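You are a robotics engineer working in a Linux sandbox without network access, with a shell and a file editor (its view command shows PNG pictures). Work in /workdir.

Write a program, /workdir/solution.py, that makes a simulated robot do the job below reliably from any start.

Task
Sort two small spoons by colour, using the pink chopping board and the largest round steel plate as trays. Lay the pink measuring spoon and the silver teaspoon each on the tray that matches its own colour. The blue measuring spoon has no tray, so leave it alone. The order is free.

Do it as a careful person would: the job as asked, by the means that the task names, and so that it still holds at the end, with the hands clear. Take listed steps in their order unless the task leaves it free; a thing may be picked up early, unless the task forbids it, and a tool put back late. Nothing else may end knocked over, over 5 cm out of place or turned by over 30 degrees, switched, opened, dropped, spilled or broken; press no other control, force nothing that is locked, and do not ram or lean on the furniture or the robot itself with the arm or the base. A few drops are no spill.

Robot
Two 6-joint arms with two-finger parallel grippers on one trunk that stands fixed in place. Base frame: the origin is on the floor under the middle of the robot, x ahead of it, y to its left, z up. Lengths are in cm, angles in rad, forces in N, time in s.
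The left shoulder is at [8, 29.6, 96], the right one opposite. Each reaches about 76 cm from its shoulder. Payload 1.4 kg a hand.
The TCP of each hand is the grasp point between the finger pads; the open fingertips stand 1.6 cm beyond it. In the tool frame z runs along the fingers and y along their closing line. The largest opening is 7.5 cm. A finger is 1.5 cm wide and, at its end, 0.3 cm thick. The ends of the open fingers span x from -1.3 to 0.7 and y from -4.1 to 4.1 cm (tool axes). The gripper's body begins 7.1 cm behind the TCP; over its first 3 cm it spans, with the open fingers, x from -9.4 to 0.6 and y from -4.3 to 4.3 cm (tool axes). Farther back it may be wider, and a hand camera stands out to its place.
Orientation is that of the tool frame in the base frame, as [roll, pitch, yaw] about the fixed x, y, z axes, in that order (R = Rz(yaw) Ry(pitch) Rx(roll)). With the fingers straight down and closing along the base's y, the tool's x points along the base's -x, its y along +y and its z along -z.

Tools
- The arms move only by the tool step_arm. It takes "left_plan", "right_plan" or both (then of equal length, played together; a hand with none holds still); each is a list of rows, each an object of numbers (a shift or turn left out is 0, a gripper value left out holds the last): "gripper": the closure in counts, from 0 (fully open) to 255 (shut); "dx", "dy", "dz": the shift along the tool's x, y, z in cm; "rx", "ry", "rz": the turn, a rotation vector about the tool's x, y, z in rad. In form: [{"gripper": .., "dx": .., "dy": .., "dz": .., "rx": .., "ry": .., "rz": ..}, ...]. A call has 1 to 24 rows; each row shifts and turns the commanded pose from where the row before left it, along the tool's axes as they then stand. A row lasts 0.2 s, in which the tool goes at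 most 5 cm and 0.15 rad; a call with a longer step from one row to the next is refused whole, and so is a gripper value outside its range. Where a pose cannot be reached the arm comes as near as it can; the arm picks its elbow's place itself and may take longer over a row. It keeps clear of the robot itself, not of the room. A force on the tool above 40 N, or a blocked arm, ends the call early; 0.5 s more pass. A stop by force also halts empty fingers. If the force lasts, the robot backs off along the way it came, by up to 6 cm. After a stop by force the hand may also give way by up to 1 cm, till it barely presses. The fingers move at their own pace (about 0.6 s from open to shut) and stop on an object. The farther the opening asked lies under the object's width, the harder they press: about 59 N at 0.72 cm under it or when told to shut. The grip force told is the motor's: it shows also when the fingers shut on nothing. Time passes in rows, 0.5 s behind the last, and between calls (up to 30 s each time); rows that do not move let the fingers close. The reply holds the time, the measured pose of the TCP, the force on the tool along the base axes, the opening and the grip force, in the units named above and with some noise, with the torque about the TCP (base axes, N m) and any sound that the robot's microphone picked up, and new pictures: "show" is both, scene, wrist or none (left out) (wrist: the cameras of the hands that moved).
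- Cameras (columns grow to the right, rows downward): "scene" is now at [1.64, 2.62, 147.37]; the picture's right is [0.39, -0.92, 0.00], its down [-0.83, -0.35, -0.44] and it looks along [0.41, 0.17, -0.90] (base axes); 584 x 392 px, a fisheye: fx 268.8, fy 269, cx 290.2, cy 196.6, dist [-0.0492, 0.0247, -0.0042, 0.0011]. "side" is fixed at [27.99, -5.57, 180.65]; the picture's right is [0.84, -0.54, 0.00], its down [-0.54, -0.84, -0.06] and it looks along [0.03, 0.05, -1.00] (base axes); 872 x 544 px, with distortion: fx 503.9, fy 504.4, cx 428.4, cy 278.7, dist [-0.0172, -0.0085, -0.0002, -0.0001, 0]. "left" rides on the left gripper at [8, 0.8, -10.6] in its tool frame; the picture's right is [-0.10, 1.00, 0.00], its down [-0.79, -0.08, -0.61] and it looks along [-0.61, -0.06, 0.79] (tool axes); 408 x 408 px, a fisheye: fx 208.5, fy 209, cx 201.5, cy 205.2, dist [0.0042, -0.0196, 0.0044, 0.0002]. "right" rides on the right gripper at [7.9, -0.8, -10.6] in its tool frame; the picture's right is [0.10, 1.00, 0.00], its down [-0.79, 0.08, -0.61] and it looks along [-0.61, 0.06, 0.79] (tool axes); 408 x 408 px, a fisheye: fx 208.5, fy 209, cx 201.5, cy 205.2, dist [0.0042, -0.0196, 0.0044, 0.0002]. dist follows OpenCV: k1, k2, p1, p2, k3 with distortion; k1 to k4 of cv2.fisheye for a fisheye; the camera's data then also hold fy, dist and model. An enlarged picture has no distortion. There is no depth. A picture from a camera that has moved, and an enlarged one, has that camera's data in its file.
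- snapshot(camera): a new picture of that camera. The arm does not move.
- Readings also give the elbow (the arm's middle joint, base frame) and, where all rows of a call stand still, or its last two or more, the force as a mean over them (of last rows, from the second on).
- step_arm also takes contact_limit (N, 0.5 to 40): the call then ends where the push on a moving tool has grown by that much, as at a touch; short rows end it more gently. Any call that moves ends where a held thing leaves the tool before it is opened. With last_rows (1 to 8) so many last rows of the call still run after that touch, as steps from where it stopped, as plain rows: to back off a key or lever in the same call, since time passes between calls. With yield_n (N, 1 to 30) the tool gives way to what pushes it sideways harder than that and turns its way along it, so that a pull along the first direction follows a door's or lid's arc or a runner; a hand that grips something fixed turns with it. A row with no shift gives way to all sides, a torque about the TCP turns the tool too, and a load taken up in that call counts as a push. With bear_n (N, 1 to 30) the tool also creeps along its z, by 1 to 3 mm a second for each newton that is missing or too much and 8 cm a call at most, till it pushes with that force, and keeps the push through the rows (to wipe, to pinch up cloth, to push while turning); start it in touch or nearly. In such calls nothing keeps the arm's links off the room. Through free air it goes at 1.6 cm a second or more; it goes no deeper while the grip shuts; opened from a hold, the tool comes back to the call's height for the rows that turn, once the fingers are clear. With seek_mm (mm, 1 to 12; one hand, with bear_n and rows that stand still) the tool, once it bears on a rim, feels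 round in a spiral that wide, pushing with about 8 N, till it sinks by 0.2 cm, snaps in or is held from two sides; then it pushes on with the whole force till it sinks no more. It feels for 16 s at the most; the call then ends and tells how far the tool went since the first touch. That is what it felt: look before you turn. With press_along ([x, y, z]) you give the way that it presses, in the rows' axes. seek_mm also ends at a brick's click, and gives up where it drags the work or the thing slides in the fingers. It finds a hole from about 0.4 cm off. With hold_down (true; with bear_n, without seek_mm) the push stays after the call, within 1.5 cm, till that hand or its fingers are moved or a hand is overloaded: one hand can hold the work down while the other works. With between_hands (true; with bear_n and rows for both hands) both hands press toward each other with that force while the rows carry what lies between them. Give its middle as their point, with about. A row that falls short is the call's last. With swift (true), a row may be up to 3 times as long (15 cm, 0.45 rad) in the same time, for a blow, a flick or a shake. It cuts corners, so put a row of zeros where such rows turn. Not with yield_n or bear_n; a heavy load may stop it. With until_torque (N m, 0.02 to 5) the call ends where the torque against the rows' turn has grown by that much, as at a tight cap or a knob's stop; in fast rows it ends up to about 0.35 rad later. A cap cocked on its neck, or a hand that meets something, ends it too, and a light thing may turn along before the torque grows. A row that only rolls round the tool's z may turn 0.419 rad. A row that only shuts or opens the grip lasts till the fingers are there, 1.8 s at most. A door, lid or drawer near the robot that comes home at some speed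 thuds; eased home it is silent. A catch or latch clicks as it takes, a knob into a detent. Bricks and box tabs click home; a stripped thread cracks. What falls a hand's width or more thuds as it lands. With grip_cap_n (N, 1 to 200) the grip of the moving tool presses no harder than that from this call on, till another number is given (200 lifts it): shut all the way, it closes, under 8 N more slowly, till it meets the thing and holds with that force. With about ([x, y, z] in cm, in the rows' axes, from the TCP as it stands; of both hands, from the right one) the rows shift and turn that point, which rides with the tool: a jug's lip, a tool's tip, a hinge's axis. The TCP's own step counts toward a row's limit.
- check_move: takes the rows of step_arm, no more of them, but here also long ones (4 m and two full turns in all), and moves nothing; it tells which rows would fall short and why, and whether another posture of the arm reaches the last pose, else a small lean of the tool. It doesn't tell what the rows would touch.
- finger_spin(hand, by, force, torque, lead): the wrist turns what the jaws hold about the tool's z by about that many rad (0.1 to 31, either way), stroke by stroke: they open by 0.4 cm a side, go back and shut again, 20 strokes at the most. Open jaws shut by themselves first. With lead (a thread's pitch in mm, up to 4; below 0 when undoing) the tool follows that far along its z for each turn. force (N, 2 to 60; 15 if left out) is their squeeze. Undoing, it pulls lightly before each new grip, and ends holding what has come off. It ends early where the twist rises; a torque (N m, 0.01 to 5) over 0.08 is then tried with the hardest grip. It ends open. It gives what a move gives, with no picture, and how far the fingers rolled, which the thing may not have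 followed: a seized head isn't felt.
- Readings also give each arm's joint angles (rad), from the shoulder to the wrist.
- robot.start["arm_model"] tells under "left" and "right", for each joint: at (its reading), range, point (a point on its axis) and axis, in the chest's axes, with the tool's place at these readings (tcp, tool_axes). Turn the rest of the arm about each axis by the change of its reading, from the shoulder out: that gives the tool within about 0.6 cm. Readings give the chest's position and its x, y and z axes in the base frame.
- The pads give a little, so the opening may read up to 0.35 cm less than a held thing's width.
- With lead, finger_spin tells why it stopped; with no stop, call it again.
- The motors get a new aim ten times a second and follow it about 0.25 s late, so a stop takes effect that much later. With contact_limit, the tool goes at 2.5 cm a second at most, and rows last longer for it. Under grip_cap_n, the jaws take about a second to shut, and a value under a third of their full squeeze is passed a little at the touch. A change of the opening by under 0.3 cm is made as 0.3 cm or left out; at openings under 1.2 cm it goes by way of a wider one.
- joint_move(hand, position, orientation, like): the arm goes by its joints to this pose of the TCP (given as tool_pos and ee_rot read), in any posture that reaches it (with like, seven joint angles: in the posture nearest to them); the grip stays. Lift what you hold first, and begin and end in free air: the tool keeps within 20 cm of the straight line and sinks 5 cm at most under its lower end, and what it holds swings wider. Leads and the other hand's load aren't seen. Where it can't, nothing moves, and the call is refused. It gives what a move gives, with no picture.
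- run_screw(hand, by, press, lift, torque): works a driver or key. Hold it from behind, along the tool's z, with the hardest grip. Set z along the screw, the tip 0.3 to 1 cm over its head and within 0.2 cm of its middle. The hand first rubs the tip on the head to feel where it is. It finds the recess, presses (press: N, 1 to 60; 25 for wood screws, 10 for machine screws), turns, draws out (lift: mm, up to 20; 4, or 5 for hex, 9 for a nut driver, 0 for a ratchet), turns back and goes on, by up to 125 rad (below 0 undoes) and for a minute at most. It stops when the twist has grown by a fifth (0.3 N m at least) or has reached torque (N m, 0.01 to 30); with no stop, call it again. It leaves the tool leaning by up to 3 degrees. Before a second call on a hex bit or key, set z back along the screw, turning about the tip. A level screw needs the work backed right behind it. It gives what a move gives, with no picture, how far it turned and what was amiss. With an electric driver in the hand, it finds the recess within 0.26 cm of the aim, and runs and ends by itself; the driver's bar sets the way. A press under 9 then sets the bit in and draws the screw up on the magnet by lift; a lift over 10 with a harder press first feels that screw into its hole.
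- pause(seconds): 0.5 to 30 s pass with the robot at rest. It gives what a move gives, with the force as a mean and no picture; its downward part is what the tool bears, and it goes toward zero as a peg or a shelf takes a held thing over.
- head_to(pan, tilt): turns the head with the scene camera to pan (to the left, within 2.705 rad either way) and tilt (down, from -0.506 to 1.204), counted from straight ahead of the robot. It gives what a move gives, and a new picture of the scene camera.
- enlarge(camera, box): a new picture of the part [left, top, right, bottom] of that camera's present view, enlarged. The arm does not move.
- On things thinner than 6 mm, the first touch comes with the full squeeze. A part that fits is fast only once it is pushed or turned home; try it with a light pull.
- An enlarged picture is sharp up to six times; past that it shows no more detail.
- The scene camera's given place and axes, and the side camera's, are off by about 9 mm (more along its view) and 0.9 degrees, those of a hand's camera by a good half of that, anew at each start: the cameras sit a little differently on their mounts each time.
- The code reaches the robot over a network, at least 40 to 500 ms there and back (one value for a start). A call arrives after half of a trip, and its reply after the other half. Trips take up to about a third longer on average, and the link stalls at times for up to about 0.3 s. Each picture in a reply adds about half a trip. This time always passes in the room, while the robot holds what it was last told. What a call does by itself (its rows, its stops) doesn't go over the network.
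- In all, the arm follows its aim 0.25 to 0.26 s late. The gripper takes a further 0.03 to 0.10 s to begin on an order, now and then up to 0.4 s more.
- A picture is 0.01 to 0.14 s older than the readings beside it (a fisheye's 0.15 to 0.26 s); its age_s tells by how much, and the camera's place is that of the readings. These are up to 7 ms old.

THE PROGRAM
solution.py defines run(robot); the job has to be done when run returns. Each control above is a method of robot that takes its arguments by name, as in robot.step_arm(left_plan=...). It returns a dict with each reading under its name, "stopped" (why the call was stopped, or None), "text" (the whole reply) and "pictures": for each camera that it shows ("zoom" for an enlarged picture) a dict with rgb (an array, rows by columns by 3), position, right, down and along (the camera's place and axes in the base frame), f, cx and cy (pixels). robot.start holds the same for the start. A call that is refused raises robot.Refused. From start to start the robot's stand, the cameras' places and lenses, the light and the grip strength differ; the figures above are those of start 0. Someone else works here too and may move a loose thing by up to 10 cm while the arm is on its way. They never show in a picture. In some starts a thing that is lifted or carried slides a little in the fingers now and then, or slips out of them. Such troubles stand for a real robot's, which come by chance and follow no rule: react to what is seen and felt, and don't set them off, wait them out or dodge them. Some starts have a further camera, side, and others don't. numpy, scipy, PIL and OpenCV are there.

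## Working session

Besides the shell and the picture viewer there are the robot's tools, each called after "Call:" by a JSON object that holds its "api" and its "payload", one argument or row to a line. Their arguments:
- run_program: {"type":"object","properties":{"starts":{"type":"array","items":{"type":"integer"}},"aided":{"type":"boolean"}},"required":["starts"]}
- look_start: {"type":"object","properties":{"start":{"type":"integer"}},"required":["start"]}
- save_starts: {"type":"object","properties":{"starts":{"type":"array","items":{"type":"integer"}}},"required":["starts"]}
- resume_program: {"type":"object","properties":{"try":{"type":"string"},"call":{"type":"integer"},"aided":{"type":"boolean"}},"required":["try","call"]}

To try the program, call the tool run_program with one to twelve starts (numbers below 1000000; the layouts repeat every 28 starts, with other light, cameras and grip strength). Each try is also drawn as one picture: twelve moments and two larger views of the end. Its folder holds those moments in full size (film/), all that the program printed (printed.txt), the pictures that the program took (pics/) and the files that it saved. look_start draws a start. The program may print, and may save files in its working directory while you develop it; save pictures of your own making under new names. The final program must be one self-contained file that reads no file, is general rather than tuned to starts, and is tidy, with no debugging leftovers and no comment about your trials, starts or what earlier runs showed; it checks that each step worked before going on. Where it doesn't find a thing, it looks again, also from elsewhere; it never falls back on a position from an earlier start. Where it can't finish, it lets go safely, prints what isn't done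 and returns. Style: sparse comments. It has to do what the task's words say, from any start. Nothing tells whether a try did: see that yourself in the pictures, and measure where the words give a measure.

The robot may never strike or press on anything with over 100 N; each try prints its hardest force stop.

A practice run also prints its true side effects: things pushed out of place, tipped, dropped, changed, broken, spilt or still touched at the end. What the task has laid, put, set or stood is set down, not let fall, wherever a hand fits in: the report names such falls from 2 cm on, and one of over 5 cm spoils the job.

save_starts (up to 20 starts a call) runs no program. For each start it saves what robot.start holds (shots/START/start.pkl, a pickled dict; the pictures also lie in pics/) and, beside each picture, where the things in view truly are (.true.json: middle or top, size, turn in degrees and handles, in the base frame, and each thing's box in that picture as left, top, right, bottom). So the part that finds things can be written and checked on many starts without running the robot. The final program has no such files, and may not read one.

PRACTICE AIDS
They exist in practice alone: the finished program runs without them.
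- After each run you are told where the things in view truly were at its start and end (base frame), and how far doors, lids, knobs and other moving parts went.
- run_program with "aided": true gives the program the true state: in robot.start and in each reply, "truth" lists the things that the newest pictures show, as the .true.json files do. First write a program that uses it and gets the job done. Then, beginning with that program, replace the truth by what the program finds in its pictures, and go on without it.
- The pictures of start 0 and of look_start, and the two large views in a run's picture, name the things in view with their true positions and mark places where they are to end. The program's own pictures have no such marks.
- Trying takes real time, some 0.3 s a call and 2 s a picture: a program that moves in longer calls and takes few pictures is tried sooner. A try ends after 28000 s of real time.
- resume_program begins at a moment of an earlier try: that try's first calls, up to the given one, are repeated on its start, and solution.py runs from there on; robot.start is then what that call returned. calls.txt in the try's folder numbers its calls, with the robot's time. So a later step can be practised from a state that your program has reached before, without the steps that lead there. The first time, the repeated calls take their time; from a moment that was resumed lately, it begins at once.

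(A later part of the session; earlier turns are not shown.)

View /workdir/v/final24.png

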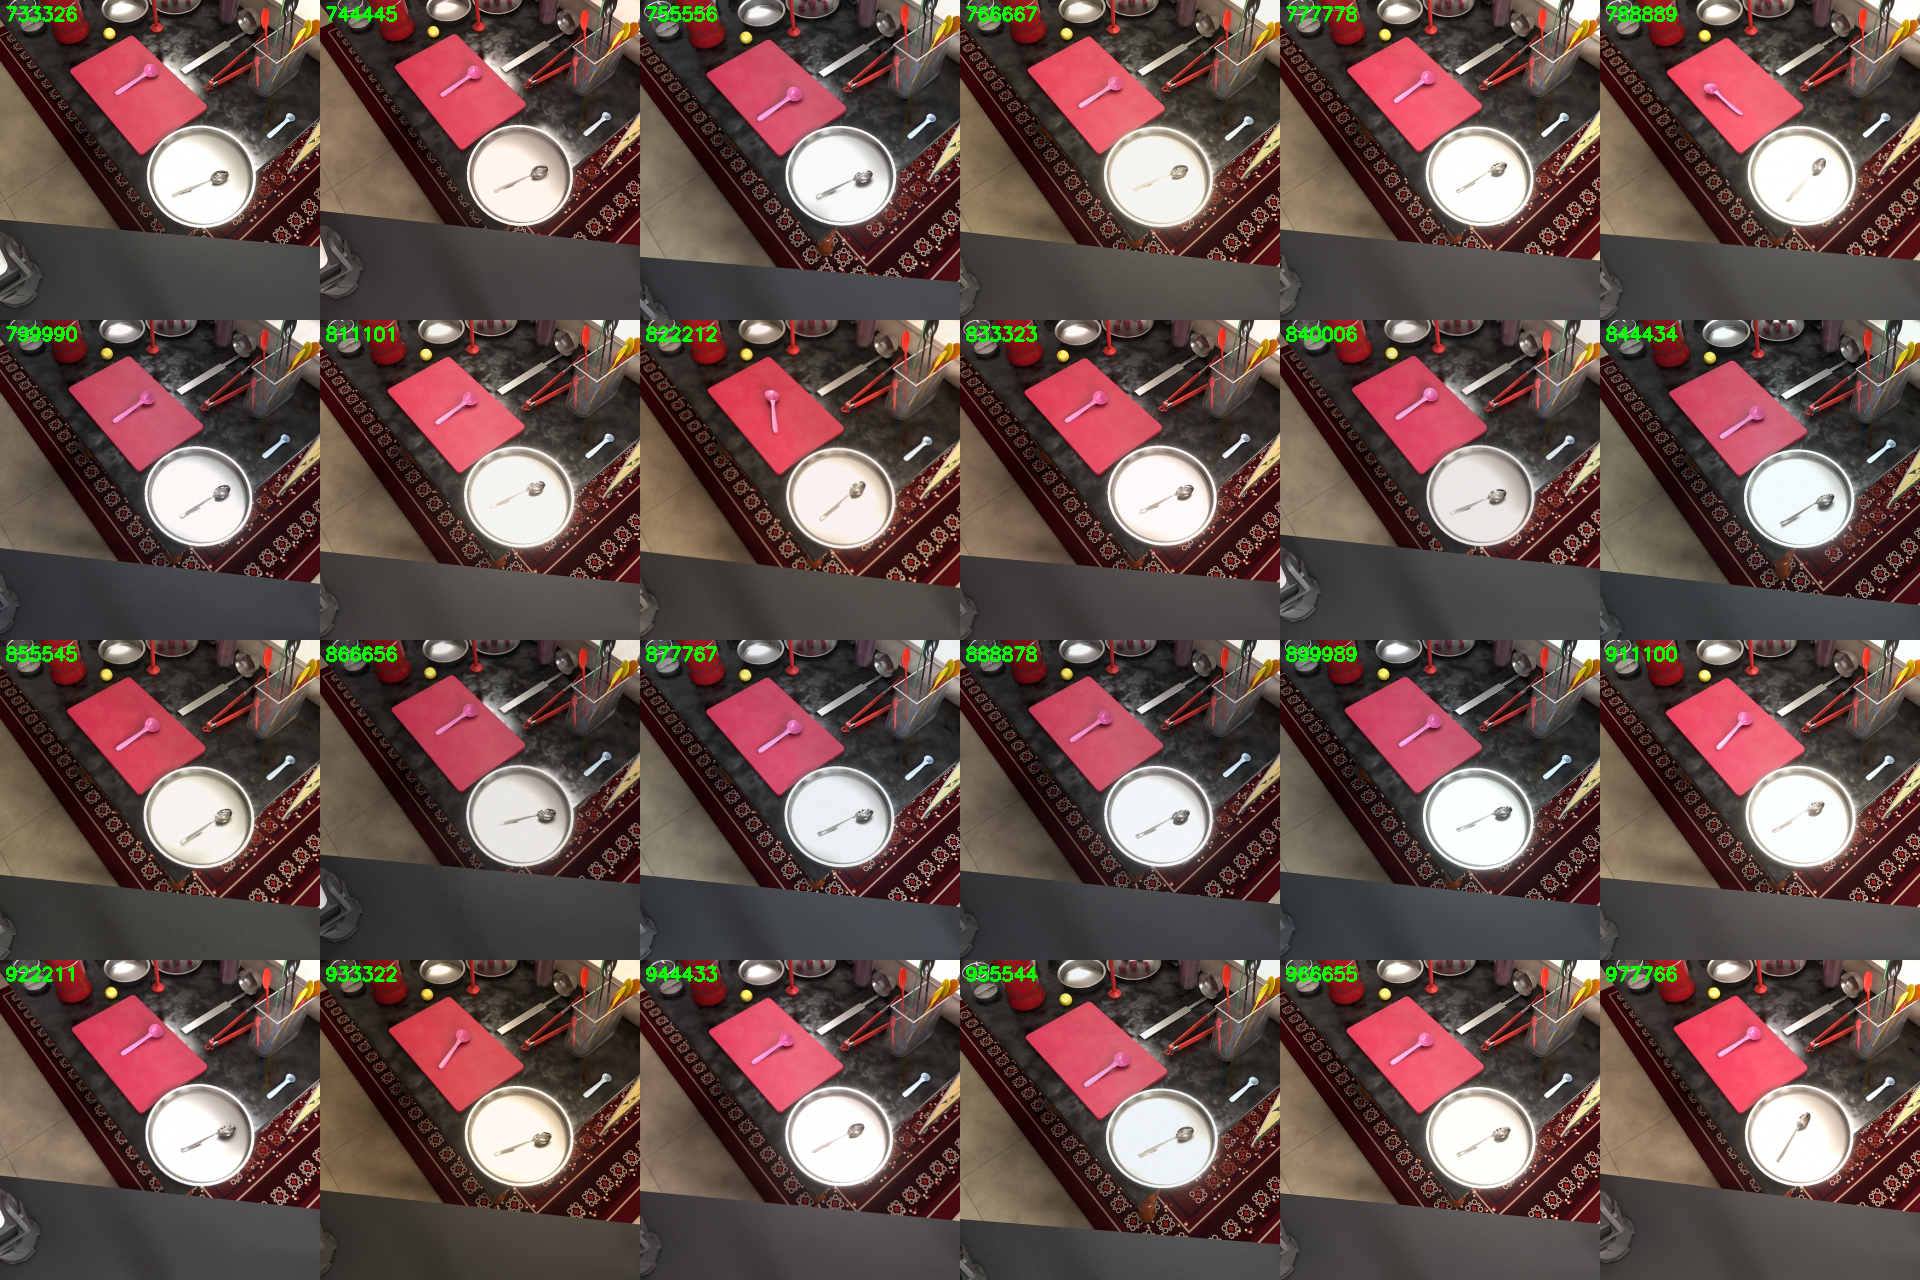

